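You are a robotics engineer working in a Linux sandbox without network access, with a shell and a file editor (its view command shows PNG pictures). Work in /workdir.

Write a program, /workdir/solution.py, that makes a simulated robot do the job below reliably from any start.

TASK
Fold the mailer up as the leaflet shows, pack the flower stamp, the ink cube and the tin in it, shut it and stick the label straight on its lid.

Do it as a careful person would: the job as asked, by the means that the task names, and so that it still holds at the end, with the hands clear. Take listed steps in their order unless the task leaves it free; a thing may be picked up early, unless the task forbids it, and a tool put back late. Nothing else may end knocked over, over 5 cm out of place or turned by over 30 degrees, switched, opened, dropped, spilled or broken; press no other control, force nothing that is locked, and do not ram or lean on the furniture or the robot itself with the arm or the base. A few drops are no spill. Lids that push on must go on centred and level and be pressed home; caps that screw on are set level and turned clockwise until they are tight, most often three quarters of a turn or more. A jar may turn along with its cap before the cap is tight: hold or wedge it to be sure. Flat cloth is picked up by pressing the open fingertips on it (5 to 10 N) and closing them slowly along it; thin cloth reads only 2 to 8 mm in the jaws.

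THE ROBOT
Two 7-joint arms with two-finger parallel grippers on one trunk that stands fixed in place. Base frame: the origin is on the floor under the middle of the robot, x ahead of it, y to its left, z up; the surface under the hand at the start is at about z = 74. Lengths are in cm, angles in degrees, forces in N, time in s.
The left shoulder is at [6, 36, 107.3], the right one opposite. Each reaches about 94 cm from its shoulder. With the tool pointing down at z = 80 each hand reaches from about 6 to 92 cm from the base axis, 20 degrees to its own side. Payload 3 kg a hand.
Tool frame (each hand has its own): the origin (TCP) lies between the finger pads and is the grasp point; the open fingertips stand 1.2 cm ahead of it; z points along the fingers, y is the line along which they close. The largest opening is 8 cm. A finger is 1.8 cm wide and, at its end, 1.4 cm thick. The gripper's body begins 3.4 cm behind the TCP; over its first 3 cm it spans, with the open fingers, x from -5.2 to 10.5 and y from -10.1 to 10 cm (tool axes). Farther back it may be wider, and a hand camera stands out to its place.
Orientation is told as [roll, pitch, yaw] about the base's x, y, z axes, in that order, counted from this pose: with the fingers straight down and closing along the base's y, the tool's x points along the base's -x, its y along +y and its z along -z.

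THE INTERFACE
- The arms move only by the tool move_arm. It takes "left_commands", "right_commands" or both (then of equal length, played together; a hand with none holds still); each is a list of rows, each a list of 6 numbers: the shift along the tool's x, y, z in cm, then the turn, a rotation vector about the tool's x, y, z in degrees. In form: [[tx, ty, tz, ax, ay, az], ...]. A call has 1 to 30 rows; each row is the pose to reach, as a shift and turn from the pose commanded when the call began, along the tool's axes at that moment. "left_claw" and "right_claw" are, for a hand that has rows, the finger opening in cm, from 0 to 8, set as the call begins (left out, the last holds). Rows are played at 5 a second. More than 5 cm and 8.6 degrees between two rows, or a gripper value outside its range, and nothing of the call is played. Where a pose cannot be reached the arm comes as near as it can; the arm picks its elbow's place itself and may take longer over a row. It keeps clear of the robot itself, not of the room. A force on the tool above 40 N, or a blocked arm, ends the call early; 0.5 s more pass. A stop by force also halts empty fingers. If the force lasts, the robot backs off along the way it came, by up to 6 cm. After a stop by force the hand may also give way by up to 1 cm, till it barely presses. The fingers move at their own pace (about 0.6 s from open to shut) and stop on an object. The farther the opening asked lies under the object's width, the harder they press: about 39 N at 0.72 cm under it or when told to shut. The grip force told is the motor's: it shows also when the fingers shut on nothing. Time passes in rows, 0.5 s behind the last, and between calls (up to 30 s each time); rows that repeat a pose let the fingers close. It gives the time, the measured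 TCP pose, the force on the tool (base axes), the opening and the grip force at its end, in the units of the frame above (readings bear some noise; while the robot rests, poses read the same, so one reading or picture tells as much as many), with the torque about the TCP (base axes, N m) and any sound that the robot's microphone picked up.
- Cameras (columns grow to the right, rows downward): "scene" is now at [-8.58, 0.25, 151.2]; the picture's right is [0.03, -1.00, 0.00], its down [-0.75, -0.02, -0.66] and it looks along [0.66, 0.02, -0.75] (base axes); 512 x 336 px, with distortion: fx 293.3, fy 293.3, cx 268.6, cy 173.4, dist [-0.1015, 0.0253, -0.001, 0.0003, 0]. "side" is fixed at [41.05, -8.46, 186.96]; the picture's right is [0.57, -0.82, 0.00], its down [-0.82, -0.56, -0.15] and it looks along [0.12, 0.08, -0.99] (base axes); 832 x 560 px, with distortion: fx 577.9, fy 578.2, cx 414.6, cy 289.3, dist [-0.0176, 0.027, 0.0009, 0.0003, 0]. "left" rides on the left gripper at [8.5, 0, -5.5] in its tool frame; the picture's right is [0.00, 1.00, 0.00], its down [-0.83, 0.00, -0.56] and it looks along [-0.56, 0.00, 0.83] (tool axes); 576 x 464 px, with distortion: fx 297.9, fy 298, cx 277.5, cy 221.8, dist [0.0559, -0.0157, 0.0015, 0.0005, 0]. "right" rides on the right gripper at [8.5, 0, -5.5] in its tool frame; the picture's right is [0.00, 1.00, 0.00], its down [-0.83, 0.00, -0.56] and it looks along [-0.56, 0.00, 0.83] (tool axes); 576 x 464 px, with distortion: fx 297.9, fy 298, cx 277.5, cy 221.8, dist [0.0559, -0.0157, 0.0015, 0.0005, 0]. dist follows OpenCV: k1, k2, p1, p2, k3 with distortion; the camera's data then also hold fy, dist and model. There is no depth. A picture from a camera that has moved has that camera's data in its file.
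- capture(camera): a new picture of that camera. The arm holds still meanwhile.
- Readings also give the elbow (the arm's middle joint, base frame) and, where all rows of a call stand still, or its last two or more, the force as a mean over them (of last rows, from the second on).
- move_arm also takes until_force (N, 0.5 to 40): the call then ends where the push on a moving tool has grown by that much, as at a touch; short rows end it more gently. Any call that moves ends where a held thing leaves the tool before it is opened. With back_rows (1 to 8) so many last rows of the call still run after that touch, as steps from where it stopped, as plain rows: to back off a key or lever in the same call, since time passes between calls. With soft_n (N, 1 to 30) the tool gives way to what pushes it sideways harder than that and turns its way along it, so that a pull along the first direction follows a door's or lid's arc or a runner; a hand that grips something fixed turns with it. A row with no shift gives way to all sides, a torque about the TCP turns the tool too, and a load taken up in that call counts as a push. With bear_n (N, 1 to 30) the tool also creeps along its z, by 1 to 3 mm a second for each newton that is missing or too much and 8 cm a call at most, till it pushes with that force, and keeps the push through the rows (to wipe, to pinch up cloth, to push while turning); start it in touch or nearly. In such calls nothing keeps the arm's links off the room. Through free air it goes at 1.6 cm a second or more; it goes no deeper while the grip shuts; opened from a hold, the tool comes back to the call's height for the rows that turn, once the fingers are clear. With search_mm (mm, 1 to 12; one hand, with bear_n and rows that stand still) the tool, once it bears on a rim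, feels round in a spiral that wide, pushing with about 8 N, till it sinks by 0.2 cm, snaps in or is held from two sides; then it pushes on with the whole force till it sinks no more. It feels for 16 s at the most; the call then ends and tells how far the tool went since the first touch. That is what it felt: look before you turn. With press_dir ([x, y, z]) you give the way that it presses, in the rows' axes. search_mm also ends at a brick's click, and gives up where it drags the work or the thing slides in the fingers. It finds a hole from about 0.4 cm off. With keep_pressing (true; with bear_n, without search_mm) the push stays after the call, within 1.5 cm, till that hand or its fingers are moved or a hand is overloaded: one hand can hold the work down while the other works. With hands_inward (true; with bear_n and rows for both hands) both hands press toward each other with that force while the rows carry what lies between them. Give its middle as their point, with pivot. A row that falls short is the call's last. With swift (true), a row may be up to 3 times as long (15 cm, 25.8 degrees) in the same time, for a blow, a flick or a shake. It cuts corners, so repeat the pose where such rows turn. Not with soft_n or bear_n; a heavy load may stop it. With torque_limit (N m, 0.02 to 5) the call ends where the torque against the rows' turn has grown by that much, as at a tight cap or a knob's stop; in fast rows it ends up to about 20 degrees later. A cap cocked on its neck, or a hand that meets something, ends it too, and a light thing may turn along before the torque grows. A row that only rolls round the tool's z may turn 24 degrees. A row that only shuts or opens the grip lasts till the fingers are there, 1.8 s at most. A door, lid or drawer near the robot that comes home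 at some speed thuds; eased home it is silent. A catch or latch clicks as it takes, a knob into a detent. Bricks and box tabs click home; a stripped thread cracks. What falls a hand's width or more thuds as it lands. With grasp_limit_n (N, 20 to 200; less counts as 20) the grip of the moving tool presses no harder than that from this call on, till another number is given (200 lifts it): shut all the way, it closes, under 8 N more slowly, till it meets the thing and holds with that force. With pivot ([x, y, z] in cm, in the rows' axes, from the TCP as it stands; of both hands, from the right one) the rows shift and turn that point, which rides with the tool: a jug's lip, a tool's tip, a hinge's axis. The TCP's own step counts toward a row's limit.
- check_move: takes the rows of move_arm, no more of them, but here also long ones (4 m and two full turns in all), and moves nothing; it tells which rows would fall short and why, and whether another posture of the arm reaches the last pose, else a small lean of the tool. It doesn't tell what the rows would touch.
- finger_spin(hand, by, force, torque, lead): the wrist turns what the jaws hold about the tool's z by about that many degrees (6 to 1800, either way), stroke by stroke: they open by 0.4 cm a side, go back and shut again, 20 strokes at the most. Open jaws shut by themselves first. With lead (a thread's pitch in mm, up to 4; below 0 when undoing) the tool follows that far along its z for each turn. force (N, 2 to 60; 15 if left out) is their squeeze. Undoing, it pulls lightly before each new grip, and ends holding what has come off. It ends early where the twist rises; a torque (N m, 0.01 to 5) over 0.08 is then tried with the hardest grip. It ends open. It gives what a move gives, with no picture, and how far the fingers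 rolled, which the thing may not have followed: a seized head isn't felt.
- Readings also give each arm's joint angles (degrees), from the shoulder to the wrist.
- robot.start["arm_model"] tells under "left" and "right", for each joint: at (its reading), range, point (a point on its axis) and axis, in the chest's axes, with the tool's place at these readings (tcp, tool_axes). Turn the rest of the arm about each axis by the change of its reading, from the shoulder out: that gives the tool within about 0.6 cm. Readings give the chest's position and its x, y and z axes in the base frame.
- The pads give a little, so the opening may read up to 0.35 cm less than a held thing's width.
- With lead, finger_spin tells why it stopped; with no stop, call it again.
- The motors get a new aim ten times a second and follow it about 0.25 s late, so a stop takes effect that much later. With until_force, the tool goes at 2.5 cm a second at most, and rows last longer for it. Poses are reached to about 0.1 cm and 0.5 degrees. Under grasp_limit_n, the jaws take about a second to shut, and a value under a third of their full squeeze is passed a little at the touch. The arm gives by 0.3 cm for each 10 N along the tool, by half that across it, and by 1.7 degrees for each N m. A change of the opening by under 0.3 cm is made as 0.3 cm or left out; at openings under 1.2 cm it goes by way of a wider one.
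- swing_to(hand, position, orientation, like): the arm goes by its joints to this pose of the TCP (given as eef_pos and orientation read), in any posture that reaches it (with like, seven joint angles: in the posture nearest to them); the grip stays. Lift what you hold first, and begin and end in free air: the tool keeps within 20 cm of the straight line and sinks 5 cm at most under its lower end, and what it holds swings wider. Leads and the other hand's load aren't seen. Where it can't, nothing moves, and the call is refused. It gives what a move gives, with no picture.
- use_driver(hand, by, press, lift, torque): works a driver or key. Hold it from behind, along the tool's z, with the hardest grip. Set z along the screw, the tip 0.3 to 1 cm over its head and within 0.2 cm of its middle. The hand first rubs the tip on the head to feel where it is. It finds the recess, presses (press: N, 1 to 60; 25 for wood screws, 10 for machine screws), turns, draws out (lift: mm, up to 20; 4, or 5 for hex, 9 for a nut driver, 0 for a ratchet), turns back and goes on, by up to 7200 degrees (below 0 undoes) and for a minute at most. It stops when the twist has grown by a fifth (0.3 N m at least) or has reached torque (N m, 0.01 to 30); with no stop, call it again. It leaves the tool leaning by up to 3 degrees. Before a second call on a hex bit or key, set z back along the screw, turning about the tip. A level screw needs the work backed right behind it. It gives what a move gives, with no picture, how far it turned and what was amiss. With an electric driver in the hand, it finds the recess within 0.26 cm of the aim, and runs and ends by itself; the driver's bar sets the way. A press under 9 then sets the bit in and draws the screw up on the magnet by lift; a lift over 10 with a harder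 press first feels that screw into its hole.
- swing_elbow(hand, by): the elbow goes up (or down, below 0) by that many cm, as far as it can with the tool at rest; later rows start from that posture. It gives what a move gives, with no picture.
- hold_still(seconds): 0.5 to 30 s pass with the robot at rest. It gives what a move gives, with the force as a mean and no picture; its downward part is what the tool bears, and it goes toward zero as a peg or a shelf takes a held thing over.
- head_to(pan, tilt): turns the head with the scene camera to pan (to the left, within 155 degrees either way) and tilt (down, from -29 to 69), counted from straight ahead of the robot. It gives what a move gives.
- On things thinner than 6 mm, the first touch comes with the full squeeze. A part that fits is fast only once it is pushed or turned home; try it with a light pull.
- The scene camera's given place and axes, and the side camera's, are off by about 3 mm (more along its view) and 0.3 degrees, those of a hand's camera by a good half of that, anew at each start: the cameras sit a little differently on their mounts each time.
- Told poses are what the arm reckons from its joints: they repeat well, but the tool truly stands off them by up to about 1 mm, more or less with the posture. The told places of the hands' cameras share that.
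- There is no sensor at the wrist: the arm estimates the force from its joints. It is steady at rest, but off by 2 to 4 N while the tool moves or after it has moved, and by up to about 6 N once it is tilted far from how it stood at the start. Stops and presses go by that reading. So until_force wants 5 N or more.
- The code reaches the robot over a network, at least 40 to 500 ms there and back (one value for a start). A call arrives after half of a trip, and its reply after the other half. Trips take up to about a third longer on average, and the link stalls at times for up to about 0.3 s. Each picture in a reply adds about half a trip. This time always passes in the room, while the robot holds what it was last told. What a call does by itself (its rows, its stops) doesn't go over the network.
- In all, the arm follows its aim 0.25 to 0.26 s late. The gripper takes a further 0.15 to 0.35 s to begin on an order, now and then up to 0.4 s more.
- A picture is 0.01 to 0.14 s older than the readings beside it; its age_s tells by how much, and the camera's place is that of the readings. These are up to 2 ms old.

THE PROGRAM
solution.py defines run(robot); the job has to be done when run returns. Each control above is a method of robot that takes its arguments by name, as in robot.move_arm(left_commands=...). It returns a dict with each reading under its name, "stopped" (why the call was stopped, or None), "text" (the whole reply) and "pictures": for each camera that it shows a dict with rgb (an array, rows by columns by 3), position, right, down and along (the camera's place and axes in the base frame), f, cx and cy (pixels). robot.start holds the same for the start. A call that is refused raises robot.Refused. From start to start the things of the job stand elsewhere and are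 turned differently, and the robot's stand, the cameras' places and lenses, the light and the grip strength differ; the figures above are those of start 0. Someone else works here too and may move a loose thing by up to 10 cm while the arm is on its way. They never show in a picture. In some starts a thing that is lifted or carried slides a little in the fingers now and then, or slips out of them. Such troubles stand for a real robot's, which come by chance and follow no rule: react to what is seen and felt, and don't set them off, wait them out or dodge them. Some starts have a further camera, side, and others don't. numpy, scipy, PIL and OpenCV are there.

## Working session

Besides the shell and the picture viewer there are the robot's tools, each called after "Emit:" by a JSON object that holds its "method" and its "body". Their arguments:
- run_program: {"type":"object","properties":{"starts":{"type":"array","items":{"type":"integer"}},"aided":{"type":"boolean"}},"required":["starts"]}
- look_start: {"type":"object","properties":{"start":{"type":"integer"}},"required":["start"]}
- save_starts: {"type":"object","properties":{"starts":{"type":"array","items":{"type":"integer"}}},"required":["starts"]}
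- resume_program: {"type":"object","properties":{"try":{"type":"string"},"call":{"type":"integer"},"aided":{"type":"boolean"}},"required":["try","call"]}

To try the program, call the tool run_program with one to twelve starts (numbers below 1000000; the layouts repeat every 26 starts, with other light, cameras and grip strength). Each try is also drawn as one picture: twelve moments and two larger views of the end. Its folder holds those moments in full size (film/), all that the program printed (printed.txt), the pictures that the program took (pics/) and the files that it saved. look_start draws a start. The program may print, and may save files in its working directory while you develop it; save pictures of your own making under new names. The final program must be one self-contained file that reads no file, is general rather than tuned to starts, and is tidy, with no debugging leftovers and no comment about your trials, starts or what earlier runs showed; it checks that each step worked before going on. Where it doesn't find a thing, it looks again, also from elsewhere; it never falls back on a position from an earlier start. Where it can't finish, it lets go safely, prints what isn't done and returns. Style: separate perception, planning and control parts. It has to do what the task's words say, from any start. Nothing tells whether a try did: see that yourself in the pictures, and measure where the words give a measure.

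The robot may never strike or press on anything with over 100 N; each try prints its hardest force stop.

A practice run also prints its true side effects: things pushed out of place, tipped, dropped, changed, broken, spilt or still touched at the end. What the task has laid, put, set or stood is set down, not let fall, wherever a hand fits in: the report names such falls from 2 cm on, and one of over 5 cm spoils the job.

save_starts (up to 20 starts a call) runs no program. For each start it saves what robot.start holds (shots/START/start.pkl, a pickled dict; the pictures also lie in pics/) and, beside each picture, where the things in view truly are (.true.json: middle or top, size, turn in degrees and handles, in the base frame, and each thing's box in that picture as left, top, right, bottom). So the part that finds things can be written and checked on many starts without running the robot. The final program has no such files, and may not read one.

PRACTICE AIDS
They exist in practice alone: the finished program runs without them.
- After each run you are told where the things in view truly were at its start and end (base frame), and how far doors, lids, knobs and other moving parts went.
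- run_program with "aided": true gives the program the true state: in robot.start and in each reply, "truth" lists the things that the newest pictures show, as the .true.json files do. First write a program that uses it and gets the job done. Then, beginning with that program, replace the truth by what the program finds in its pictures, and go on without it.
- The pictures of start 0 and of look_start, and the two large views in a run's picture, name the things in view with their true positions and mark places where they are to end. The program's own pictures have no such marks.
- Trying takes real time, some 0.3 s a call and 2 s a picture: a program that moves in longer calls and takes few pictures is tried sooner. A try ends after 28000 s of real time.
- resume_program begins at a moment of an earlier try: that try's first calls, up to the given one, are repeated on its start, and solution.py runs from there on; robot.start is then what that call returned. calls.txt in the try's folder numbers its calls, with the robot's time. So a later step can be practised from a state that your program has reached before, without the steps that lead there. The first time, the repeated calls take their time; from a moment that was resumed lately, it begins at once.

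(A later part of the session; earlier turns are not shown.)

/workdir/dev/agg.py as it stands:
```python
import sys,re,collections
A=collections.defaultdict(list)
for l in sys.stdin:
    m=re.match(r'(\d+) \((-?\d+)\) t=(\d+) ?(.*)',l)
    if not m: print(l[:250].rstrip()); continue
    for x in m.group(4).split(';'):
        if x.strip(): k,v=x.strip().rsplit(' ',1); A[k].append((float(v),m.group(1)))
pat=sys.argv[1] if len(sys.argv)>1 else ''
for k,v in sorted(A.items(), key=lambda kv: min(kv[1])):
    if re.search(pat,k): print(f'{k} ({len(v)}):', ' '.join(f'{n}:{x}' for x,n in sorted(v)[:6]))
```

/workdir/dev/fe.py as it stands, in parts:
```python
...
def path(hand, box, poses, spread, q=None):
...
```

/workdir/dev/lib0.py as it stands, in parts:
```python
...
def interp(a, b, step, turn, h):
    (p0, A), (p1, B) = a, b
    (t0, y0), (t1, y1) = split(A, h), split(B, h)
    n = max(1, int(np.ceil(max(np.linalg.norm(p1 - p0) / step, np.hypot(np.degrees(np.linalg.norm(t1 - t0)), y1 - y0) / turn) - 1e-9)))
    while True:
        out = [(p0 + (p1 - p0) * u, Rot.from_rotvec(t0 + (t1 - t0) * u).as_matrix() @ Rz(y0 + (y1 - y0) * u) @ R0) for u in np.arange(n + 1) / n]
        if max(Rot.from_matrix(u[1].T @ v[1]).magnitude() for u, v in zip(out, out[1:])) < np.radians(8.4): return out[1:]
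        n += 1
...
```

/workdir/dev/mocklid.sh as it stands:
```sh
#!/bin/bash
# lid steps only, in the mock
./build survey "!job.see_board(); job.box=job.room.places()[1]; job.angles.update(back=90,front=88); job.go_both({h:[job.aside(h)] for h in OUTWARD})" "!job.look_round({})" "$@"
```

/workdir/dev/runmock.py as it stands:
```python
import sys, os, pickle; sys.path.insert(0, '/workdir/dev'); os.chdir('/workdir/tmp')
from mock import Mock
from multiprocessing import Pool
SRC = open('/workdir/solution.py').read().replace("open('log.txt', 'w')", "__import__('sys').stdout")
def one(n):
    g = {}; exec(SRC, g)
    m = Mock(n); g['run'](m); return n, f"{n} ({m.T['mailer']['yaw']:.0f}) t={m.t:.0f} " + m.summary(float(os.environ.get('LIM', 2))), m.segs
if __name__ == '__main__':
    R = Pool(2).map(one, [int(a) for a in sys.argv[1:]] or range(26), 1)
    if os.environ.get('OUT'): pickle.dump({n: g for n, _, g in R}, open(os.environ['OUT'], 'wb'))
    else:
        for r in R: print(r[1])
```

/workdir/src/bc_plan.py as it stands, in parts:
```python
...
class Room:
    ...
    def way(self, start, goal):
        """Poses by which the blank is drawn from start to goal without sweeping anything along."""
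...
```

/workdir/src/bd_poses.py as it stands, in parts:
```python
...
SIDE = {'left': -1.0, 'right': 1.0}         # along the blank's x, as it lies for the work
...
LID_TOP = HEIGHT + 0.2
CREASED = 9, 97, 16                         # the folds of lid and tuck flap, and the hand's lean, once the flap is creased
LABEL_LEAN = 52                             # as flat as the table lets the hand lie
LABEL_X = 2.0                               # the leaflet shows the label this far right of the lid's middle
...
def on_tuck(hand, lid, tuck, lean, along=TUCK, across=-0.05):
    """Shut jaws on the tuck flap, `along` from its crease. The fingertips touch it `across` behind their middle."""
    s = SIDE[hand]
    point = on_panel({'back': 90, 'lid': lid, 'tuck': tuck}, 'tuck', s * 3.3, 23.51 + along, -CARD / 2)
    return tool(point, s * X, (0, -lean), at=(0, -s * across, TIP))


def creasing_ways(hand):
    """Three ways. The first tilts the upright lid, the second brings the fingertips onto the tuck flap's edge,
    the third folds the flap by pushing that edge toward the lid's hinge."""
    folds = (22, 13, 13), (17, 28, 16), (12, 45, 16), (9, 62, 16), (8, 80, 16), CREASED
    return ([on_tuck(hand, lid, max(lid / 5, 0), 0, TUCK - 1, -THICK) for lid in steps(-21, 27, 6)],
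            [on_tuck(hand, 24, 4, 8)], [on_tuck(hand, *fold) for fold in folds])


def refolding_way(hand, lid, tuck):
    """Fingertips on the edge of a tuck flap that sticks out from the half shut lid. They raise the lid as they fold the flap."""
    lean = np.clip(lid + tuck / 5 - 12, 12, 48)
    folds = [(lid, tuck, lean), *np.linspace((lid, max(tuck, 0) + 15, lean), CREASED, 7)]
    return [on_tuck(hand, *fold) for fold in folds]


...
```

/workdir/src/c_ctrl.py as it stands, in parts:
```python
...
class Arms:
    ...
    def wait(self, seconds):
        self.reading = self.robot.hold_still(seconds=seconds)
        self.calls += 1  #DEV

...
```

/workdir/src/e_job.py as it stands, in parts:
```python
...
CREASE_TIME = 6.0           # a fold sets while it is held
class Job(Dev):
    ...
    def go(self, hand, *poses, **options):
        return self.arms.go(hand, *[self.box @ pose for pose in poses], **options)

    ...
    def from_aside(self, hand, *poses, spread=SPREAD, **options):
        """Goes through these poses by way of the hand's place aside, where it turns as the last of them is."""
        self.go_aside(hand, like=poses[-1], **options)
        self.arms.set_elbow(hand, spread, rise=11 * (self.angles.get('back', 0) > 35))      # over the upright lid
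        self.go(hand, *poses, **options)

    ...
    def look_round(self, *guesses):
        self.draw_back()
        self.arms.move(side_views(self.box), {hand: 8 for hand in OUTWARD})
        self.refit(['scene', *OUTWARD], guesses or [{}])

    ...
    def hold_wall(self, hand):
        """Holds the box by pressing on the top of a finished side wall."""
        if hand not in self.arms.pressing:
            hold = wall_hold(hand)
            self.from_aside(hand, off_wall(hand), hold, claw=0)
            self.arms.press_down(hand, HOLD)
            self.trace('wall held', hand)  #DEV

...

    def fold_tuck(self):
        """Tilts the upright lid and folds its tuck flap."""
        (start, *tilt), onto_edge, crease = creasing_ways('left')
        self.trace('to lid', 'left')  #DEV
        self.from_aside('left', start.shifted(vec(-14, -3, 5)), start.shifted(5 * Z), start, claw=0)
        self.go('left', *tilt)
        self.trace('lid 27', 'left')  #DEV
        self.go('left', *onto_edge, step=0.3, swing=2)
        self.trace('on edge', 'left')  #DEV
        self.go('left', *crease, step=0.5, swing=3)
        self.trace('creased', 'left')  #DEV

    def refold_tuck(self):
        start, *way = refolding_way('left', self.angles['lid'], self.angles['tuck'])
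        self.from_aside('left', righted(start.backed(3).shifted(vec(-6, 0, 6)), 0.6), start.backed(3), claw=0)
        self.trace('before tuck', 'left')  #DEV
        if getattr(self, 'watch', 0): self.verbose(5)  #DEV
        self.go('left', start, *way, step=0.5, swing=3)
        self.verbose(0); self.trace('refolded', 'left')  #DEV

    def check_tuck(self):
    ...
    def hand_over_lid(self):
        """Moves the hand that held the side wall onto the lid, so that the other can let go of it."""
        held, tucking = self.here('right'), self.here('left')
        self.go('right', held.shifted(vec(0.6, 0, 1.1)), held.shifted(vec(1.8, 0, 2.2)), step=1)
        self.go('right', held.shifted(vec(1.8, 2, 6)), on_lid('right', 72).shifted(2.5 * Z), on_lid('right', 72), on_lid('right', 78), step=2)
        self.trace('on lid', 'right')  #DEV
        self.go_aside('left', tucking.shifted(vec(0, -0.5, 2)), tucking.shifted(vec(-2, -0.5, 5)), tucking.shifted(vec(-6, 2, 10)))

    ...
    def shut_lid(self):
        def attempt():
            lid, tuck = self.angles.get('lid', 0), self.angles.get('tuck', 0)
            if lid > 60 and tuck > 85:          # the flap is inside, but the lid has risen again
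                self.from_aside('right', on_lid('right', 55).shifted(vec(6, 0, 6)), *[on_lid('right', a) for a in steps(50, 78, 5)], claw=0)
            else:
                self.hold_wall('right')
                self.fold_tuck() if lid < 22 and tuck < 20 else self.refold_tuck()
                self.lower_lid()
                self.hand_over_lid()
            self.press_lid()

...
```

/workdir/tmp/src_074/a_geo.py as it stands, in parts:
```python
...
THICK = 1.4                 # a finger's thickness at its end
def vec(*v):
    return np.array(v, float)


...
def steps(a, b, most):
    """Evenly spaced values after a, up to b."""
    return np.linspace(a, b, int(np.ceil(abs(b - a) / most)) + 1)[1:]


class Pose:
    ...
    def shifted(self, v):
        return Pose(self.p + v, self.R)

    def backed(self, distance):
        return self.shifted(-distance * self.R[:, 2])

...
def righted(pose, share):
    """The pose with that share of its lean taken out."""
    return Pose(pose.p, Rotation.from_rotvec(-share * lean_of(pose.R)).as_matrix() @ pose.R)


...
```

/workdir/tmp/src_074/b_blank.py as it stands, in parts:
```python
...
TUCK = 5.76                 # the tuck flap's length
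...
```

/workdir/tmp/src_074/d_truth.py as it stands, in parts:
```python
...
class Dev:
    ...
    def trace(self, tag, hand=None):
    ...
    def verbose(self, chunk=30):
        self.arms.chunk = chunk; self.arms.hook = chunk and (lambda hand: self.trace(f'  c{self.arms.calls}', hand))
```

```bash
cd /workdir; grep -l "before tuck" runs/*/log.txt; grep -h -B3 -A14 "before tuck" runs/07[0-3]*/log.txt | cut -c1-200 | sed -E 's/ (Ro|Rt|Ri|Rfe|Rbe|Lfe|Lbe|Lo|Lt|Li|F|B)=(89|90|91)//g' | head -70
```

```text
runs/072_start132/log.txt
runs/072_start138/log.txt
runs/072_start143/log.txt
runs/072_start151/log.txt
runs/072_start153/log.txt
   RETRY the lid does not stay shut
   elbow r 49 60.0 59 [ 0.01  0.02 -0.07]
747 wall held: tk[-6.48 11.9 ] tip[-2.37  6.85] (47.2,5.1,0.1 -99 0) lid=55 tuck=50 Ri=88 Rw=99 | r p=[ 8.35 -3.86  7.8 ] F=[-1.8  2.4 22.2] w=0.0 q=[ -50   74   66
750 before tuck: tk[-6.48 11.9 ] tip[-11.15   9.87] (47.2,5.1,0.1 -99 0) lid=55 tuck=50 Lw=98 Ri=88 Rw=99 | l p=[ -3.36 -12.02  11.34] F=[ 1.3 -0.3  0.9] w=0.0 H=20 q=[-
754 refolded: tk[-1.63 14.5 ] tip[-4.03 11.87] (47.3,5.0,0.1 -100 0) lid=36 tuck=94 Lw=98 Ri=88 Rw=98 | l p=[-3.26 -4.93 13.17] F=[ -5.8 -12.   20.7] w=0.0 H=22 q=[-46  
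755 lower: tk[-2.84 13.4 ] tip[-5.01 10.58] (47.6,5.0,0.1 -101 0) lid=45 tuck=92 Lw=98 Ri=88 Rw=98 | l p=[-3.25 -5.67 11.77] F=[ -2.6 -12.7  17.5] w=0.0 H=22 q=[-45  41 
756 lower: tk[-3.9 12.2] tip[-5.91  9.45] (48.1,4.6,0.1 -104 0) lid=52 tuck=87 Lw=98 Ri=88 Rw=98 | l p=[-3.19 -5.89 10.61] F=[ 0.9 -9.6  9.8] w=0.0 H=20 q=[-43  40  74 1
757 lower: tk[-4.68 11.2 ] tip[-6.74  8.51] (48.3,4.4,0.1 -105 0) tuck=82 Lw=98 Ri=88 Rw=98 | l p=[-3.23 -6.43  9.67] F=[-0.6 -8.9  8.5] w=0.0 H=22 q=[-42  40  72
758 lower: tk[-5.6  9.7] tip[-7.72  7.14] (48.7,4.0,0.1 -109 0) lid=67 tuck=75 Ri=88 Rw=98 | l p=[-3.29 -6.71  8.33] F=[ 0.4 -3.3  3. ] w=0.0 H=20 q=[-40  41  69 
763 on lid: tk[-7.17  6.9 ] tip[-0.73  8.99] (49.7,3.2,0.1 -113 0) lid=76 tuck=63 Ri=88 Rw=98 | r p=[ 6.33 -0.45 10.05] F=[-0.6 -0.2  4.1] w=0.0 q=[-43  64  68 13
767 lid 86: tk[-7.08  4.6 ] tip[-0.88  7.36] (49.6,3.2,0.1 -113 0) lid=85 tuck=63 Rw=98 | r p=[ 6.36 -0.71  8.42] F=[-0.9 -0.5  3.5] w=0.0 q=[-41  65  66 133 
773 lid pressed: tk[-7.71  4.5 ] tip[-0.9   6.96] (49.6,3.2,0.1 -113 0) lid=88 tuck=46 Rw=98 | r p=[ 6.34 -0.73  8.01] F=[ 1.3  0.4 13.1] w=0.0 q=[-41  65  65
776 shut: (49.6,3.2,0.1 -113 0) Lt=93 Lw=98 Rw=98 | r p=[28.53  5.16 21.97] F=[0.5 0.1 0.7] w=0.0 q=[-81  54 100 142 -59  68 -24]
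   mismatch [0.357, 0.032, 0.032, 0.204]
   look 40 err [-0.02 -0.07] 0.1 B=92/91 lid=55/56 tuck=52/50
   RETRY the lid does not stay shut
794 wall held: tk[-6.63 11.5 ] tip[-2.36  6.91] (49.6,3.2,0.1 -113 0) lid=57 tuck=50 Rt=92 Rw=105 | r p=[ 8.31 -3.84  7.85] F=[-2.  -1.1 21.4] w=0.0 q=[ -42   60   
798 before tuck: tk[-6.54 11.7 ] tip[-10.84   9.63] (49.6,3.2,0.1 -113 0) lid=56 tuck=50 Lw=98 Rt=92 Ri=88 Rw=104 | l p=[ -3.19 -11.89  11.09] F=[0.3 0.2 0.4] w=0.0 H=22 q=[-4
802 refolded: tk[-1.66 14.4 ] tip[-3.91 11.82] (49.8,3.1,0.1 -114 0) lid=36 tuck=96 Lw=98 Rt=92 Ri=88 Rw=98 | l p=[-3.17 -4.88 13.12] F=[ -3.  -12.2  19.3] w=0.0 H=22 q=[-41  
803 lower: tk[-3.04 12.9 ] tip[-5.1  10.31] (50.2,2.7,0.1 -117 0) lid=47 tuck=93 Lw=98 Rt=92 Ri=88 Rw=98 | l p=[-3.12 -5.46 11.51] F=[  0.1 -10.2  11.1] w=0.0 H=24 q=[-41  43 
804 lower: tk[-3.76 12.1 ] tip[-5.71  9.44] (50.4,2.6,0.1 -118 0) lid=52 tuck=91 Lw=98 Rt=92 Ri=88 Rw=98 | l p=[-3.1  -5.84 10.6 ] F=[ 2.7 -8.7  8.8] w=0.0 H=19 q=[-41  43  71
805 lower: tk[-4.66 11.  ] tip[-6.6   8.39] (50.6,2.2,0.1 -121 0) tuck=85 Lw=98 Rt=92 Ri=88 Rw=100 | l p=[-3.15 -6.19  9.56] F=[ 2.1 -6.9  6.5] w=0.0 H=20 q=[-39  43  6
806 lower: tk[-5.44  9.6 ] tip[-7.4   7.14] (50.7,2.0,0.1 -122 0) lid=67 tuck=78 Rt=92 Ri=88 Rw=103 | l p=[-3.26 -6.74  8.32] F=[ 0.3 -5.2  4.3] w=0.0 H=20 q=[-38  44  
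811 on lid: tk[-7.16  6.8 ] tip[-0.93  9.02] (51.8,0.9,0.1 -126 0) lid=76 tuck=63 Ri=88 Rw=98 | r p=[ 6.34 -0.41 10.08] F=[-1.1 -0.4  2. ] w=0.0 q=[-32  45  57 13
814 lid 86: tk[-7.08  4.5 ] tip[-0.95  7.33] (51.7,0.9,0.1 -127 0) lid=86 tuck=63 Ri=88 Rw=98 | r p=[ 6.39 -0.61  8.39] F=[-0.8 -1.   2. ] w=0.0 q=[-30  47  55 132 
821 lid pressed: tk[-7.72  4.5 ] tip[-0.99  6.94] (51.7,0.9,0.1 -127 0) lid=88 tuck=45 Ri=88 Rw=98 | r p=[ 6.38 -0.66  8.  ] F=[-0.3  0.6 12.7] w=0.0 q=[-30  47  54
824 shut: tk[-6.58 11.6 ] tip[15.64 20.85] (51.6,0.9,0.1 -127 0) lid=56 tuck=50 Ri=88 Rw=98 | r p=[26.63 11.19 22.05] F=[0.6 1.  1.4] w=0.0 q=[-85  43 100 141 -51  60 -16]
   mismatch [0.035, 0.035, 0.035, 0.14]
   look 43 err [ 0.07 -0.05] 0.2 B=93/91 lid=55/56 tuck=53/50
   RETRY the lid does not stay shut
   TROUBLE ['run', '<module>', 'shut_lid', 'persist', '<run_path>.Trouble: the lid does not stay shut'] [[-73, 36, 100, 129, -40, 64, -41], [-64, 43, 97, 126, -47, 69, -33]]
== end call 394
--
   look 42 err [-0.21 -0.15] -0.6 B=92/89 lid=33/37 tuck=-2/-11
   RETRY the lid does not stay shut
791 wall held: (37.2,8.7,0.4 -114 5) lid=37 tuck=-11 Rt=97 Ri=83 Rw=99 | r p=[ 8.46 -4.22  7.51] F=[-0.  -5.  18.2] w=0.0 q=[ -29   57   69  150 -139   46   98]
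796 before tuck: (37.3,8.6,0.5 -114 5) lid=43 tuck=-4 Lw=98 Rt=97 Ri=83 Rw=99 | l p=[-3.33 -5.95 20.76] F=[ 0.4 -0.8  3.5] w=0.0 H=21 q=[-75  43 110 152 -39  66 -45]
   >> 798.7 c374 ['stopped in row 13 (left hand):  52 N ; ']
   >> 801.5 c376 ['stopped in row 5 (left hand):  48 N ; ']
   >> 804.2 c378 ['stopped in row 4 (left hand):  46 N ; ']
   TROUBLE ['persist', 'attempt', 'refold_tuck', 'go', 'go', 'move', '<run_path>.Trouble: a move was cut short'] [[-70, 38, 100, 154, -46, 54, -44], [-29, 57, 69, 151, -146, 50, 100]]
   mismatch [0.118, 0.116, 0.116, 0.169]
   look 45 err [-0.29 -0.06] -0.6/91 lid=34/37 tuck=17/14
   RETRY the lid does not stay shut
833 wall held: (37.2,8.6,0.4 -115 4) lid=37 tuck=14 Rt=97 Ri=83 Rw=99 | r p=[ 8.46 -4.19  7.53] F=[-0.2 -5.  17.5] w=0.0 q=[ -27   55   69  149 -138   45  101]
837 before tuck: tk[-5.03 16.6 ] tip[-6.52 17.92] (37.2,8.6,0.5 -115 5) lid=40 tuck=21 Lw=98 Rt=97 Ri=83 Rw=98 | l p=[-3.22 -7.62 19.39] F=[-2.3 -0.7  2.8] w=0.0 H=20 q=[-76  
840 refolded: tk[-3.31 11.7 ] tip[-3.67 11.16] (37.4,8.5,0.2 -117 1) lid=50 tuck=109 Lt=86 Lw=98 Rt=98 Ri=82 Rw=99 | l p=[-3.27 -4.55 12.52] F=[-3.4 -3.8  4.7] w=0.0 H=22 q=[-62  3
842 lower: tk[-4.2 10.7] tip[-4.51  9.92] (37.6,8.3,0.3 -118 2) lid=56 tuck=106 Lw=98 Rt=98 Ri=82 Rw=103 | l p=[-3.16 -5.17 11.17] F=[-0.2 -2.1  3.1] w=0.0 H=19 q=[-62  31  88
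843 lower: tk[-4.69  9.9 ] tip[-5.1   9.12] (37.8,8.2,0.3 -120 3) lid=61 tuck=103 Lw=98 Rt=98 Ri=82 Rw=105 | l p=[-3.15 -5.47 10.32] F=[-1.  -2.1  3.3] w=0.0 H=19 q=[-61  29  
844 lower: tk[-4.96  9.9 ] tip[-5.56  8.23] (37.8,8.1,0.4 -120 4) lid=60 tuck=102 Lw=98 Rt=98 Ri=82 Rw=105 | l p=[-3.21 -5.88  9.43] F=[ 0.  -3.3  2.5] w=0.0 H=22 q=[-58  28  
845 lower: tk[-5.05  9.5 ] tip[-5.72  7.75] (37.9,8.1,0.4 -120 3) lid=62 tuck=102 Lw=98 Rt=98 Ri=82 Rw=106 | l p=[-3.24 -5.97  8.92] F=[-6.2  3.6 28.3] w=0.0 H=20 q=[-56  27  
850 on lid: tk[-7.38  7.  ] tip[-0.81  9.  ] (38.8,6.3,0.1 -125 0) lid=76 tuck=58 Rt=97 Ri=83 Rw=99 | r p=[ 6.42 -0.41 10.06] F=[-3.9 -0.7  1.3] w=0.0 q=[ -30   50   68
855 lid 86: tk[-7.24  4.7 ] tip[-0.83  7.37] (38.7,6.5,0.1 -126 0) lid=85 tuck=58 Rt=97 Ri=83 Rw=99 | r p=[ 6.36 -0.7   8.43] F=[-2.9 -0.5  2.6] w=0.0 q=[ -28   52   66  
861 lid pressed: tk[-7.88  4.6 ] tip[-0.94  6.94] (38.7,6.4,0.1 -126 0) lid=88 tuck=41 Rt=97 Ri=83 Rw=99 | r p=[ 6.36 -0.75  8.  ] F=[-4.3 -0.1 11.4] w=0.0 q=[ -27   53  
865 shut: (38.7,6.4,0.1 -126 0) lid=56 Lt=86 Lw=98 Rt=97 Rw=99 | r p=[21.56 22.13 22.04] F=[-1.8 -0.9 -0.6] w=0.0 q=[-75  50  99 140 -56  65  -3]
   mismatch [0.038, 0.038, 0.039, 0.244]
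   look 48 err [-0.25 -0.14] 0.2 B=93/91 lid=54/56 tuck=45/46
   RETRY the lid does not stay shut
   TROUBLE ['run', '<module>', 'shut_lid', 'persist', '<run_path>.Trouble: the lid does not stay shut'] [[-102, 51, 123, 151, -43, 69, -36], [-66, 52, 110, 140, -51, 73, -14]]
== end call 414
--
   RETRY the lid does not stay shut
   elbow r 48 60.0 60 [ 0.01 -0.01 -0.07]
990 wall held: tk[-4.71 13.8 ] tip[-2.45  6.95] (49.7,16.7,0.1 -102 0) lid=42 tuck=64 Lw=99 Rt=96 Ri=85 Rw=98 | r p=[ 8.33 -3.81  7.88] F=[ 5.1 -0.1 20.8] w=0.0 q=[ -25   72   6
995 before tuck: tk[-4.71 13.8 ] tip[-8.16 12.58] (49.7,16.7,0.1 -102 0) lid=42 tuck=64 Lt=94 Lw=99 Rt=96 Ri=85 Rw=98 | l p=[-3.3  -9.33 14.05] F=[0.7 1.  0.7] w=0.0 H=22 q=[-73  47 
998 refolded: tk[-1.43 14.3 ] tip[-3.6  11.92] (50.0,16.7,0.1 -103 0) lid=35 tuck=102 Lt=94 Lw=99 Rt=96 Ri=85 Rw=98 | l p=[-3.33 -4.61 13.22] F=[ -6.1 -13.8  22.6] w=0.0 H=21 q=[-68 
1000 lower: tk[-3.13 12.5 ] tip[-4.96 10.21] (50.5,16.3,0.1 -107 0) lid=48 tuck=99 Lt=94 Lw=99 Rt=95 Ri=85 Rw=98 | l p=[-3.23 -5.23 11.44] F=[-0.  -9.6  9.9] w=0.0 H=20 q=[-68  46  8
1001 lower: tk[-3.96 11.2 ] tip[-5.23  9.1 ] (50.6,16.3,0.1 -107 0) lid=53 tuck=101 Lt=94 Lw=99 Rt=96 Ri=84 Rw=100 | l p=[-3.39 -5.43 10.29] F=[ 0.4 -2.6  1. ] w=0.0 H=22 q=[-67  46 
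1002 lower: tk[-4.71 10.2 ] tip[-5.8   8.21] (50.6,16.3,0.1 -108 0) lid=57 tuck=99 Lw=99 Rt=96 Ri=84 Rw=103 | l p=[-3.35 -5.93  9.42] F=[-0.7 -0.8  0.8] w=0.0 H=19 q=[-66  46 
1004 lower: tk[-5.47  9.  ] tip[-6.41  7.01] (50.6,16.2,0.1 -108 0) lid=63 tuck=94 Lw=99 Rt=96 Ri=84 Rw=107 | l p=[-3.41 -6.51  8.21] F=[-0.6  0.5  0.4] w=0.0 H=21 q=[-65  46 
```

```bash
cd /workdir; cp -r src tmp/src_076pre; python3 - <<'E'
import sys; sys.path.insert(0,'dev'); from sub import sub
sub('bd_poses', '''def creasing_ways(hand):
    """Three ways. The first tilts the upright lid, the second brings the fingertips onto the tuck flap's edge,
    the third folds the flap by pushing that edge toward the lid's hinge."""
    folds = (22, 13, 13), (17, 28, 16), (12, 45, 16), (9, 62, 16), (8, 80, 16), CREASED
    return ([on_tuck(hand, lid, max(lid / 5, 0), 0, TUCK - 1, -THICK) for lid in steps(-21, 27, 6)],
            [on_tuck(hand, 24, 4, 8)], [on_tuck(hand, *fold) for fold in folds])


def refolding_way(hand, lid, tuck):
    """Fingertips on the edge of a tuck flap that sticks out from the half shut lid. They raise the lid as they fold the flap."""
    lean = np.clip(lid + tuck / 5 - 12, 12, 48)
    folds = [(lid, tuck, lean), *np.linspace((lid, max(tuck, 0) + 15, lean), CREASED, 7)]
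    return [on_tuck(hand, *fold) for fold in folds]
''', '''def tilting_ways(hand, tuck):
    """Two ways for a tuck flap that is about flat. The first tilts the upright lid, the second ends on the flap's edge."""
    return ([on_tuck(hand, lid, tuck + max(lid / 5, 0), 0, TUCK - 1, -THICK) for lid in steps(-21, 27, 6)],
            [on_tuck(hand, 24, tuck + 4, 8)])


def creasing_way(hand, tuck):
    """Folds the tuck flap on from that angle, by pushing its edge toward the lid's hinge."""
    return [on_tuck(hand, *fold) for fold in CREASING if fold[1] > tuck + 8]


def opening_way(hand, lid, tuck):
    """The side of a finger against the tuck flap's edge. It raises a half shut lid so far that it springs back to upright."""
    def against_edge(angle):
        lean, depth = np.interp(angle, [-30, 30], [5, 16]), np.interp(angle, [-30, 60], [2.0, 2.8])
        return on_tuck(hand, angle, tuck, lean, TUCK, THICK).backed(-depth)

    return [against_edge(lid).shifted(-1.8 * Y), *map(against_edge, steps(lid, -32, 7))]
''')
sub('bd_poses', '''CREASED = 9, 97, 16                         # the folds of lid and tuck flap, and the hand's lean, once the flap is creased
''', '''CREASING = (22, 13, 13), (17, 28, 16), (12, 45, 16), (9, 62, 16), (8, 80, 16), (9, 97, 16)     # lid, tuck flap, hand's lean
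''')
sub('e_job', '''    def fold_tuck(self):
        """Tilts the upright lid and folds its tuck flap."""
        (start, *tilt), onto_edge, crease = creasing_ways('left')
        self.trace('to lid', 'left')  #DEV
        self.from_aside('left', start.shifted(vec(-14, -3, 5)), start.shifted(5 * Z), start, claw=0)
        self.go('left', *tilt)
        self.trace('lid 27', 'left')  #DEV
        self.go('left', *onto_edge, step=0.3, swing=2)
        self.trace('on edge', 'left')  #DEV
        self.go('left', *crease, step=0.5, swing=3)
        self.trace('creased', 'left')  #DEV

    def refold_tuck(self):
        start, *way = refolding_way('left', self.angles['lid'], self.angles['tuck'])
        self.from_aside('left', righted(start.backed(3).shifted(vec(-6, 0, 6)), 0.6), start.backed(3), claw=0)
        self.trace('before tuck', 'left')  #DEV
        if getattr(self, 'watch', 0): self.verbose(5)  #DEV
        self.go('left', start, *way, step=0.5, swing=3)
        self.verbose(0); self.trace('refolded', 'left')  #DEV
''', '''    def open_lid(self):
        """Stands a half shut lid up again, so that its tuck flap can be folded anew."""
        start, *way = opening_way('left', self.angles['lid'], self.angles['tuck'])
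        self.hold_wall('right')
        self.from_aside('left', righted(start.shifted(vec(-10, 2, 11)), 1), righted(start.shifted(5 * Z), 1), start, claw=0)
        self.trace('before tuck', 'left')  #DEV
        if getattr(self, 'watch', 0): self.verbose(6)  #DEV
        self.go('left', *way, step=1.2)
        self.arms.wait(CREASE_TIME)
        self.verbose(0); self.trace('opened', 'left')  #DEV
        self.go('left', *way[-2:-7:-1], way[-7].shifted(vec(0, -1, 4.5)), step=2)
        self.look_round(*[{'lid': a, 'tuck': b} for a, b in ((10, 45), (10, 5), (40, 45))])

    def fold_tuck(self):
        lid, tuck = self.angles['lid'], self.angles['tuck']
        self.trace('to lid', 'left')  #DEV
        if tuck < 20:
            (start, *tilt), onto_edge = tilting_ways('left', tuck)
            self.from_aside('left', start.shifted(vec(-14, -3, 5)), start.shifted(5 * Z), start, claw=0)
            self.go('left', *tilt)
            self.trace('lid 27', 'left')  #DEV
        else:
            onto_edge = [on_tuck('left', lid, tuck, 16)]
            start = onto_edge[0].backed(2)
            self.from_aside('left', start.shifted(vec(-14, 0, 3)), start.shifted(3 * Z), start, claw=0)
        self.go('left', *onto_edge, step=0.3, swing=2)
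        self.trace('on edge', 'left')  #DEV
        if getattr(self, 'watch', 0) and tuck >= 20: self.verbose(5)  #DEV
        self.go('left', *creasing_way('left', min(tuck, 85)), step=0.5, swing=3)
        self.verbose(0); self.trace('creased', 'left')  #DEV
''')
sub('e_job', '''tucking.shifted(vec(0, -0.5, 2)), tucking.shifted(vec(-2, -0.5, 5)), tucking.shifted(vec(-6, 2, 10)))''',
 '''*[tucking.shifted(v) for v in ((0, -0.5, 2), (-1, 0, 6), (-5, 7, 11))])''')
sub('e_job', '''            lid, tuck = self.angles.get('lid', 0), self.angles.get('tuck', 0)
            if lid > 60 and tuck > 85:          # the flap is inside, but the lid has risen again
''', '''            lid, tuck = self.angles['lid'], self.angles.setdefault('tuck', 0)
            if lid > 60 and tuck > 85:          # the flap is inside, but the lid has risen again
''')
sub('e_job', '''                self.hold_wall('right')
                self.fold_tuck() if lid < 22 and tuck < 20 else self.refold_tuck()
''', '''                if lid > 22:
                    self.open_lid()
                self.hold_wall('right')
                self.fold_tuck()
''')
E
sed -i 's/job.angles.update(back=90,front=88)/job.angles.update(back=90,front=88,lid=0)/' dev/mocklid.sh
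dev/mocklid.sh shut_lid; OMP_NUM_THREADS=1 LIM=0.8 python3 dev/runmock.py | python3 dev/agg.py; echo; dev/mocklid.sh '!job.angles.update(lid=55,tuck=50)' shut_lid;  OMP_NUM_THREADS=1 LIM=0.8 python3 dev/runmock.py | python3 dev/agg.py;  OMP_NUM_THREADS=1 WHY=l.FOLD LIM=0.6 python3 dev/runmock.py 23 6 2>/dev/null| cut -c1-220
```

```text
on lid:l.FOLD (2): 23:0.3 16:0.5

wall held:l.FOLD (11): 23:-1.9 16:-1.7 18:-0.1 9:-0.1 13:0.1 6:0.1
before tuck:l.FOLD (10): 23:-1.5 16:-1.3 18:0.0 9:0.0 6:0.2 1:0.3
on lid:l.speed (3): 23:-1.3 16:-0.5 6:0.8
to lid:l.FOLD (1): 23:0.6
on lid:l.FOLD (1): 23:0.7
23 (-90) t=115 
   wall held:l.FOLD -1.9 ['from_aside', 'open_lid'] box[44. 16.] p[ -3. -12.  11.] lean[  0. -11.] q[-87  24 104 168 -78  26   0]
   before tuck:l.FOLD -1.5 ['open_lid', 'attempt'] box[44. 16.] p[ -3. -11.  10.] lean[  0. -16.] q[-83  13 100 166 -90  17  13]
   to lid:l.FOLD 0.6 ['from_aside', 'fold_tuck'] box[44. 16.] p[-17.  -2.  27.] lean[  0. -16.] q[-121   58  122  161  -62   58  -42]
6 (-91) t=115 
   wall held:l.FOLD 0.1 ['from_aside', 'open_lid'] box[46. 10.] p[ -3. -12.  10.] lean[  0. -16.] q[-46   9  76 160 -82  16  18]
   before tuck:l.FOLD 0.2 ['open_lid', 'attempt'] box[46. 10.] p[ -3. -11.  10.] lean[  0. -16.] q[-49   7  78 160 -78  15  13]
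```

```bash
cd /workdir; cat src/bb_see.py
```

```text
# ---------------------------------------------------------------------------
# Perception
# ---------------------------------------------------------------------------

TABLE = 74.0
BOARD_TOP = TABLE + 0.9
LABEL_HEIGHT = TABLE + 7.5
BOARD_SIZE, FEEDER_SIZE, LABEL_SIZE, STAMP_SIZE = (10.0, 25.0), (12.0, 11.8), (5.6, 8.0), (5.0, 3.2)
FEEDER_BEHIND = 4.25        # from the label's middle to the feeder's
Fit = namedtuple('Fit', 'box angles mismatch')
GOOD_FIT, POOR_FIT = 0.15, 0.25
PINK, BLUE, GREY = vec(17, 30), vec(-35, 42), vec(-12, 23)      # hues against the table's wood


def ramp(values, low, high):
    return np.clip((values - low) / (high - low), 0, 1)


class View:
    """A picture without lens distortion, in tones that don't depend on the light:
    redness, blueness and brightness, each in per cent over the table's wood."""

    def __init__(self, picture, correction=Pose()):
        left, _, right = np.linalg.svd(np.column_stack([picture['right'], picture['down'], picture['along']]))
        self.pose = Pose(picture['position'], left @ right) @ correction
        self.lens = np.array([[picture['f'], 0, picture['cx']], [0, picture.get('fy', picture['f']), picture['cy']], [0, 0, 1.0]])
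        rgb = cv2.undistort(np.float32(picture['rgb']), self.lens, np.float64(picture.get('dist', np.zeros(5))))
        self.rgb = rgb  #DEV
        red, green, blue = np.moveaxis(100 * np.log(cv2.GaussianBlur(rgb, (0, 0), 0.6) + 4), -1, 0)
        self.tones = np.dstack([red - green, blue - green, green])
        table = self.from_above(TABLE, (58, 0), (30, 70), 0.5)[0].reshape(-1, 3)
        wood = table[(table[:, 0] - table[:, 1] > 20) & (table[:, 0] + table[:, 1] < 5) & (table[:, 2] > 400)]
        if len(wood) < 50:
            raise Trouble('the table is not in view')
        self.tones -= np.median(wood, axis=0)

    def pixels(self, points, pose=None):
        local = (pose or self.pose).inverse() @ points
        return (local / np.maximum(local[..., 2:], 0.1) @ self.lens.T)[..., :2]

    def from_above(self, height, middle, reach, grain):
        """The tones on a level plane, rows along x and columns along y, and the cells' places."""
        xs, ys = (m + np.arange(-r, r, grain) for m, r in zip(middle, np.broadcast_to(reach, 2)))
        places = np.dstack(np.meshgrid(xs, ys, indexing='ij'))
        pixels = np.float32(self.pixels(np.dstack([places, np.full(places.shape[:2], height)])))
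        return cv2.remap(self.tones, pixels, None, cv2.INTER_LINEAR, borderValue=(0, 0, -300)), places


def hue_near(tones, hue, tolerance):
    return np.linalg.norm(tones[..., :2] - hue, axis=-1) < tolerance


def card_and_wood(tones):
    """How far each tone is card rather than wood, and whether it is one of the two at all."""
    share = tones[..., :2] @ PINK / (PINK @ PINK)
    astray = tones[..., :2] @ unit((-PINK[1], PINK[0]))
    shade = np.maximum(-tones[..., 2], 0)       # in the shade the card turns redder
    known = (astray < 11) & (astray > -18 - 0.1 * shade) & (shade < 160)
    return np.float32(ramp(share, 0.2, 0.8)), cv2.erode(np.float32(known), np.ones((3, 3)))


def largest_patch(mask):
    count, labels, stats, _ = cv2.connectedComponentsWithStats(np.uint8(mask))
    return labels == 1 + stats[1:, cv2.CC_STAT_AREA].argmax() if count > 1 else np.zeros_like(mask, bool)


def rectangle(size, middle=(0, 0)):
    return lambda x, y: (abs(x - middle[0]) < size[0] / 2) & (abs(y - middle[1]) < size[1] / 2)


def disc(radius):
    return lambda x, y: np.hypot(x, y) < radius


def best_match(feature, places, inside, around, reach, yaws):
    """Where, and turned how, the feature stands out most within one shape against a larger one.
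    Returns the contrast, the place and the yaw."""
    grain = places[1, 0, 0] - places[0, 0, 0]
    ticks = np.arange(-round(reach / grain), round(reach / grain) + 1) * grain
    cells = np.dstack(np.meshgrid(ticks, ticks, indexing='ij'))
    found = []
    for yaw in yaws:
        local = np.moveaxis(cells @ turn(Z, yaw)[:2, :2], -1, 0)
        core, rim = inside(*local), around(*local) & ~inside(*local)
        contrast = cv2.filter2D(np.float32(feature), -1, np.float32(core / core.sum() - rim / rim.sum()),
                                borderType=cv2.BORDER_REPLICATE)
        found.append((contrast.max(), places[np.unravel_index(contrast.argmax(), contrast.shape)], yaw))
    return max(found, key=lambda match: match[0])


def find_table_span(scene):
    """The x of the table's front edge, and that of the leaflet's foot."""
    tones, places = scene.from_above(TABLE, (62, 0), (47, 40), 0.5)
    xs, (card, known) = places[:, 0, 0], card_and_wood(tones)
    top = np.mean((known > 0) & (tones[..., 2] > -30 - 20 * card), axis=1)
    edge = xs[np.argmax(cv2.blur(top, (1, 9)).ravel() > 0.55)]
    paper = cv2.erode(np.uint8(hue_near(tones, GREY, 10) & (tones[..., 2] > -15)), np.ones((3, 3)))
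    wide = (paper.sum(axis=1) > 20) & (xs > edge + 42)
    return edge, xs[np.argmax(wide)] - 1.5 if wide.any() else xs[-1]


def find_board(scene):
    tones, places = scene.from_above(BOARD_TOP, (57, 25), (35, 45), 0.4)
    contrast, place, yaw = best_match(hue_near(tones, BLUE, 14), places, rectangle(BOARD_SIZE),
                                      rectangle(np.add(BOARD_SIZE, 4)), 17, range(0, 180, 4))
    return flat_pose(*place, BOARD_TOP, yaw) if contrast > 0.3 else None


def find_fed_label(scene):
    """The label on its dark feeder, its y pointing away from its free end."""
    tones, places = scene.from_above(LABEL_HEIGHT, (57, -35), 33, 0.3)
    contrast, place, yaw = best_match(np.clip(tones[..., 2], -60, 40), places, rectangle(LABEL_SIZE),
                                      rectangle((10, 10), (0, FEEDER_BEHIND)), 11, range(-150, -29, 4))
    return flat_pose(*place, LABEL_HEIGHT, yaw) if contrast > 50 else None


def find_label(view, near):
    """The label's exact pose, seen from close by."""
    tones, places = view.from_above(near.p[2], near.p[:2], 8, 0.05)
    paper = cv2.morphologyEx(np.uint8(hue_near(tones, GREY, 13) & (tones[..., 2] > 0)), cv2.MORPH_CLOSE, np.ones((9, 9)))
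    contrast, place, yaw = best_match(paper, places, rectangle(LABEL_SIZE), rectangle(np.add(LABEL_SIZE, 1)), 6,
                                      near.yaw + np.arange(-12, 12.1, 0.5))
    return flat_pose(*place, near.p[2], yaw) if contrast > 0.6 else None


def find_item(view, name, near, reach):
    """The pose of a thing's top, looked for round a point at the height of that top."""
    tones, places = view.from_above(near[2], near[:2], reach, 0.1)
    red, blue, bright = np.moveaxis(tones, -1, 0)
    if name == 'tin':
        white = hue_near(tones, GREY, 15) & (bright > -45)
        match = best_match(white, places, disc(1.7), disc(2.8), 3, [0])
    elif name == 'ink cube':
        purple = (blue > 54) & (blue > red + 35) & (red > -10) & (bright > -180)
        match = best_match(purple, places, rectangle((3.4, 3.4)), rectangle((4.4, 4.4)), 3.3, range(0, 90, 2))
    else:
        petals = (red > 33) & (blue > 0) & (blue < red + 20) & (bright > -180)
        match = best_match(petals, places, disc(1.1), disc(1.6), 2, [0])
    contrast, place, yaw = match
    if contrast < 0.36:
        return None
    if name == 'flower stamp':
        yaw = max(range(0, 180, 2), key=lambda yaw: edge_strength(view, flat_pose(*place, near[2], yaw), STAMP_SIZE))
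    return flat_pose(*place, near[2], yaw)


def edge_strength(view, pose, size):
    """How sharply the tones change across the outline of a level rectangle."""
    ticks, half = np.linspace(-0.8, 0.8, 12), np.divide(size, 2)
    rings = [[(sign * (half[0] + out), t * half[1], 0) for sign in (1, -1) for t in ticks]
             + [(t * half[0], sign * (half[1] + out), 0) for sign in (1, -1) for t in ticks] for out in (-0.2, 0.2)]
    inner, outer = cv2.remap(view.tones, np.float32(view.pixels(pose @ rings)), None, cv2.INTER_LINEAR)
    return np.sqrt(np.linalg.norm(inner - outer, axis=1)).mean()


def find_flat_blank(scene):
    """The pose of the flat blank."""
    tones, places = scene.from_above(TABLE, (58, 0), (36, 50), 0.5)
    card, known = card_and_wood(tones)
    outlines = [np.float32(outline) for _, _, _, outline in PANELS.values()]

    def blank(x, y):
        sheet = np.zeros((130, 130), np.uint8)
        for outline in outlines:
            cv2.fillPoly(sheet, [np.int32(outline * 2 + 65.5)], 1)
        return cv2.remap(sheet, np.float32(x * 2 + 65), np.float32(y * 2 + 65), cv2.INTER_NEAREST) > 0

    contrast, place, yaw = best_match(card * known, places, blank, rectangle((48, 48), (0, 8.5)), 40, range(-180, 180, 5))
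    return fit_mailer([scene], flat_pose(*place, TABLE, yaw), {}).box if contrast > 0.5 else None


class Outline:
    """Compares the card seen in a view with the outline that the mailer would have."""

    def __init__(self, view, box):
        self.view = view
        corners = view.pixels(box @ [(x, y, z) for x in (-26, 26) for y in (-17, 34) for z in (0, 22)])
        size = view.tones.shape[1::-1]
        self.first, last = (np.clip(bound, 0, size).astype(int) for bound in (corners.min(axis=0), corners.max(axis=0)))
        self.card, self.known = card_and_wood(view.tones[self.first[1]:last[1], self.first[0]:last[0]])
        self.pixel = np.linalg.norm(view.pose.p - box.p) / view.lens[0, 0]

    def drawn(self, outlines, camera=None):
        sheet = np.zeros(np.multiply(self.card.shape, 3), np.uint8)
        for outline in outlines:
            corners = (self.view.pixels(outline, camera) - self.first) * 3 + 1
            cv2.fillPoly(sheet, [np.int32(np.clip(corners, -9000, 9000) * 16)], 255, shift=4)
        return np.float32(cv2.resize(sheet, self.card.shape[::-1], interpolation=cv2.INTER_AREA)) / 255

    def misfit(self, outlines, blur, camera=None):
        """Drawn less seen, smoothed over `blur` cm."""
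        misfit = cv2.GaussianBlur((self.drawn(outlines, camera) - self.card) * self.known, (0, 0), max(blur / self.pixel, 0.8))
        return misfit * self.pixel

    def mismatch(self, outlines):
        """The share of the card, drawn or seen close by, that is not both."""
        drawn = self.drawn(outlines)
        near = self.known * (cv2.distanceTransform(np.uint8(drawn < 0.5), cv2.DIST_L2, 3) * self.pixel < 3)
        return np.sum(abs(drawn - self.card) * near) / max(np.sum(np.maximum(drawn, self.card) * near), 1)


def descend(misfit, nudges, spreads, blurs):
    """Least squares from coarse to fine. `spreads` tell how far each value is likely to be from zero."""
    values = np.zeros(len(nudges))
    for blur in blurs:
        for _ in range(5):
            now = misfit(values, blur)
            slopes = np.array([(misfit(values + nudge, blur) - misfit(values - nudge, blur)) / (2 * nudge.sum())
                               for nudge in np.diag(nudges)])
            weights = np.diag((0.3 / np.asarray(spreads)) ** 2)
            change = -np.linalg.solve(slopes @ slopes.T + weights, slopes @ now + weights @ values)
            values += change
            if np.all(abs(change) < 0.15 * np.asarray(nudges)):
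                break
    return values


def mailer_outlines(box, angles):
    return [box @ outline for outline in panel_outlines(angles).values()]


def fit_mailer(views, box, angles, free=(), blurs=(1.5, 0.6, 0.15)):
    """Refines the mailer's pose and the `free` ones of its folds by its outline. Also gives the mismatch that is left."""
    sights = [Outline(view, box) for view in views]

    def state(values):
        folds = {name: angles.get(name, 0) + value for name, value in zip(free, values[3:])}
        return box @ flat_pose(*values[:2], 0, values[2]), {**angles, **folds}

    def misfit(values, blur):
        outlines = mailer_outlines(*state(values))
        return np.concatenate([sight.misfit(outlines, blur).ravel() for sight in sights])

    box, angles = state(descend(misfit, [0.15, 0.15, 0.5] + [2.0] * len(free), [3, 3, 10] + [25] * len(free), blurs))
    return Fit(box, angles, max(sight.mismatch(mailer_outlines(box, angles)) for sight in sights))


def search_mailer(view, box, angles):
    """The place round `box` at which the mailer's outline fits best, roughly."""
    sight, ticks = Outline(view, box), np.arange(-12, 12.1, 2)
    places = [box @ flat_pose(x, y, 0, yaw) for x in ticks for y in ticks for yaw in (-15, 0, 15)]
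    return min(places, key=lambda place: np.sum(sight.misfit(mailer_outlines(place, angles), 0.8) ** 2))


def track_mailer(views, box, angles, free, guesses):
    """The best fit from any of the guesses at the folds, the first being the likeliest. It searches round `box` if none is good."""
    fits = [fit_mailer(views, box, {**angles, **guess}, free) for guess in guesses]
    if min(fit.mismatch for fit in fits) > GOOD_FIT:
        fits += [fit_mailer(views, search_mailer(views[0], box, fit.angles), fit.angles, free) for fit in fits]
    print('   mismatch', [round(float(fit.mismatch), 3) for fit in fits])  #DEV
    return min(fits, key=lambda fit: fit.mismatch + 0.004 * (fit is not fits[0]))


def likeliest(view, box, angles, guesses):
    """Which of the guesses at the folds a view shows, if the mailer is at `box`."""
    sight = Outline(view, box)
    misfits = [np.sum(sight.misfit(mailer_outlines(box, {**angles, **guess}), 0.5) ** 2) for guess in guesses]
    print('   likeliest', np.array(misfits))  #DEV
    return guesses[np.argmin(misfits)]


def fit_camera(view, box):
    """The correction of a camera's pose that makes it see the flat blank at `box`."""
    sight, outlines = Outline(view, box), mailer_outlines(box, {})

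    def correction(values):
        return Pose(values[:3], Rotation.from_rotvec(values[3:], degrees=True).as_matrix())

    def misfit(values, blur):
        return 3 * sight.misfit(outlines, blur, view.pose @ correction(values)).ravel()

    return correction(descend(misfit, [0.15, 0.15, 0.6, 0.1, 0.1, 0.5], [0.3, 0.3, 0.5, 0.3, 0.3, 0.3], (0.8, 0.15)))
```

```bash
cd /workdir; python3 - <<'E'
import sys; sys.path.insert(0,'dev'); from sub import sub
sub('bd_poses', '''        lean, depth = np.interp(angle, [-30, 30], [5, 16]), np.interp(angle, [-30, 60], [2.0, 2.8])
        return on_tuck(hand, angle, tuck, lean, TUCK, THICK).backed(-depth)

    return [against_edge(lid).shifted(-1.8 * Y), *map(against_edge, steps(lid, -32, 7))]
''', '''        lean, depth = np.interp(angle, [-30, 30, 55], [5, 16, 12]), np.interp(angle, [-30, 60], [2.0, 2.8])
        return on_tuck(hand, angle, tuck, lean, TUCK, THICK).backed(-depth).shifted(-2 * SIDE[hand] * X)

    return [righted(against_edge(lid).shifted(-1.2 * Y), 0.6), *map(against_edge, steps(lid, -32, 7))]
''')
sub('e_job', '''righted(start.shifted(vec(-10, 2, 11)), 1), righted(start.shifted(5 * Z), 1), start, claw=0)''', '''start.shifted(vec(-10, 5, 12)), start.shifted(5 * Z), start, claw=0)''')
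E
dev/mocklid.sh '!job.angles.update(lid=55,tuck=50)' shut_lid;  OMP_NUM_THREADS=1 LIM=1.2 python3 dev/runmock.py | python3 dev/agg.py; ./build all; OMP_NUM_THREADS=1 LIM=0.3 python3 dev/runmock.py | python3 dev/agg.py
```

```text
wall held:l.FOLD (5): 23:-0.7 16:-0.5 18:1.1 9:1.1 6:1.2
before tuck:l.FOLD (5): 23:-0.7 16:-0.6 9:1.0 18:1.1 13:1.2
on lid:l.speed (2): 23:-0.4 16:0.4
to lid:l.FOLD (2): 23:0.6 16:0.9
on lid:l.FOLD (2): 23:0.6 16:0.7
passed:l.FOLD (1): 23:1.0
on edge:l.FOLD (1): 23:1.1
lower:l.FOLD (1): 23:1.1
front ear back:l.speed (5): 7:-6.0 20:-4.8 18:-4.0 19:-3.1 21:-0.1
front over:l.FOLD (2): 13:-0.8 16:-0.8
to tin:l.FOLD (3): 19:-0.7 9:-0.7 16:-0.2
back ear back:l.wind (3): 13:-0.5 23:-0.4 16:-0.3
at front ear:l.wind (3): 13:-0.5 16:-0.3 23:-0.3
placed:r.FOLD (3): 24:-0.5 5:-0.5 8:-0.1
to deep front:r.FOLD (3): 24:-0.5 5:-0.1 8:0.3
down:r.FOLD (3): 5:-0.5 24:-0.3 8:-0.1
to front:l.FOLD (2): 16:-0.4 13:-0.3
hover:l.FOLD (2): 19:-0.4 9:-0.1
gripped:l.FOLD (2): 19:-0.4 9:-0.2
drawn:l.FOLD (2): 23:-0.4 16:-0.1
deep front:r.FOLD (2): 24:-0.4 5:0.0
pinched:r.feeder (1): 1:-0.3
back ear back:l.FOLD (2): 13:-0.3 7:-0.2
pinched:r.j7 (1): 12:0.0
64:l.FOLD (2): 13:0.0 16:0.0
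to flower stamp:l.FOLD (1): 13:-0.0
to pinch:r.feeder (1): 1:0.1
to pinch:r.j7 (1): 12:0.1
away:r.feeder (1): 19:0.3
to front:r.feeder (1): 24:0.3
```

```bash
cd /workdir; ./build survey clear_board raise_front place_blank raise_back stand_walls "fold_side('left')" "move_box('left',job.room.places()[1])" "fold_side('right')" pack "move_box('right',job.room.places()[1])" "fold_wing('right')" "fold_wing('left')" shut_lid stick_label @6,12,0 '!job.spoil=1' '!job.watch=1' all; tail -2 solution.py | cut -c1-600; OMP_NUM_THREADS=1 LIM=-1 python3 dev/runmock.py 6 12; cp -r src tmp/src_076
```

```text
STAGES = {None: ['survey', 'clear_board', 'raise_front', 'place_blank', 'raise_back', 'stand_walls', "fold_side('left')", "move_box('left',job.room.places()[1])", "fold_side('right')", 'pack', "move_box('right',job.room.places()[1])", "fold_wing('right')", "fold_wing('left')", 'shut_lid', 'stick_label'], 6: ['!job.spoil=1', '!job.watch=1', 'survey', 'clear_board', 'raise_front', 'place_blank', 'raise_back', 'stand_walls', "fold_side('left')", "move_box('left',job.room.places()[1])", "fold_side('right')", 'pack', "move_box('right',job.room.places()[1])", "fold_wing('right')", "fold_wing('left')
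CENTRES = {6: [49.6, 0.3, -91.0], 12: [49.5, 3.7, 138.0], 0: [57.5, -1.6, -125.0]}
6 (-91) t=857 
12 (138) t=863 
```

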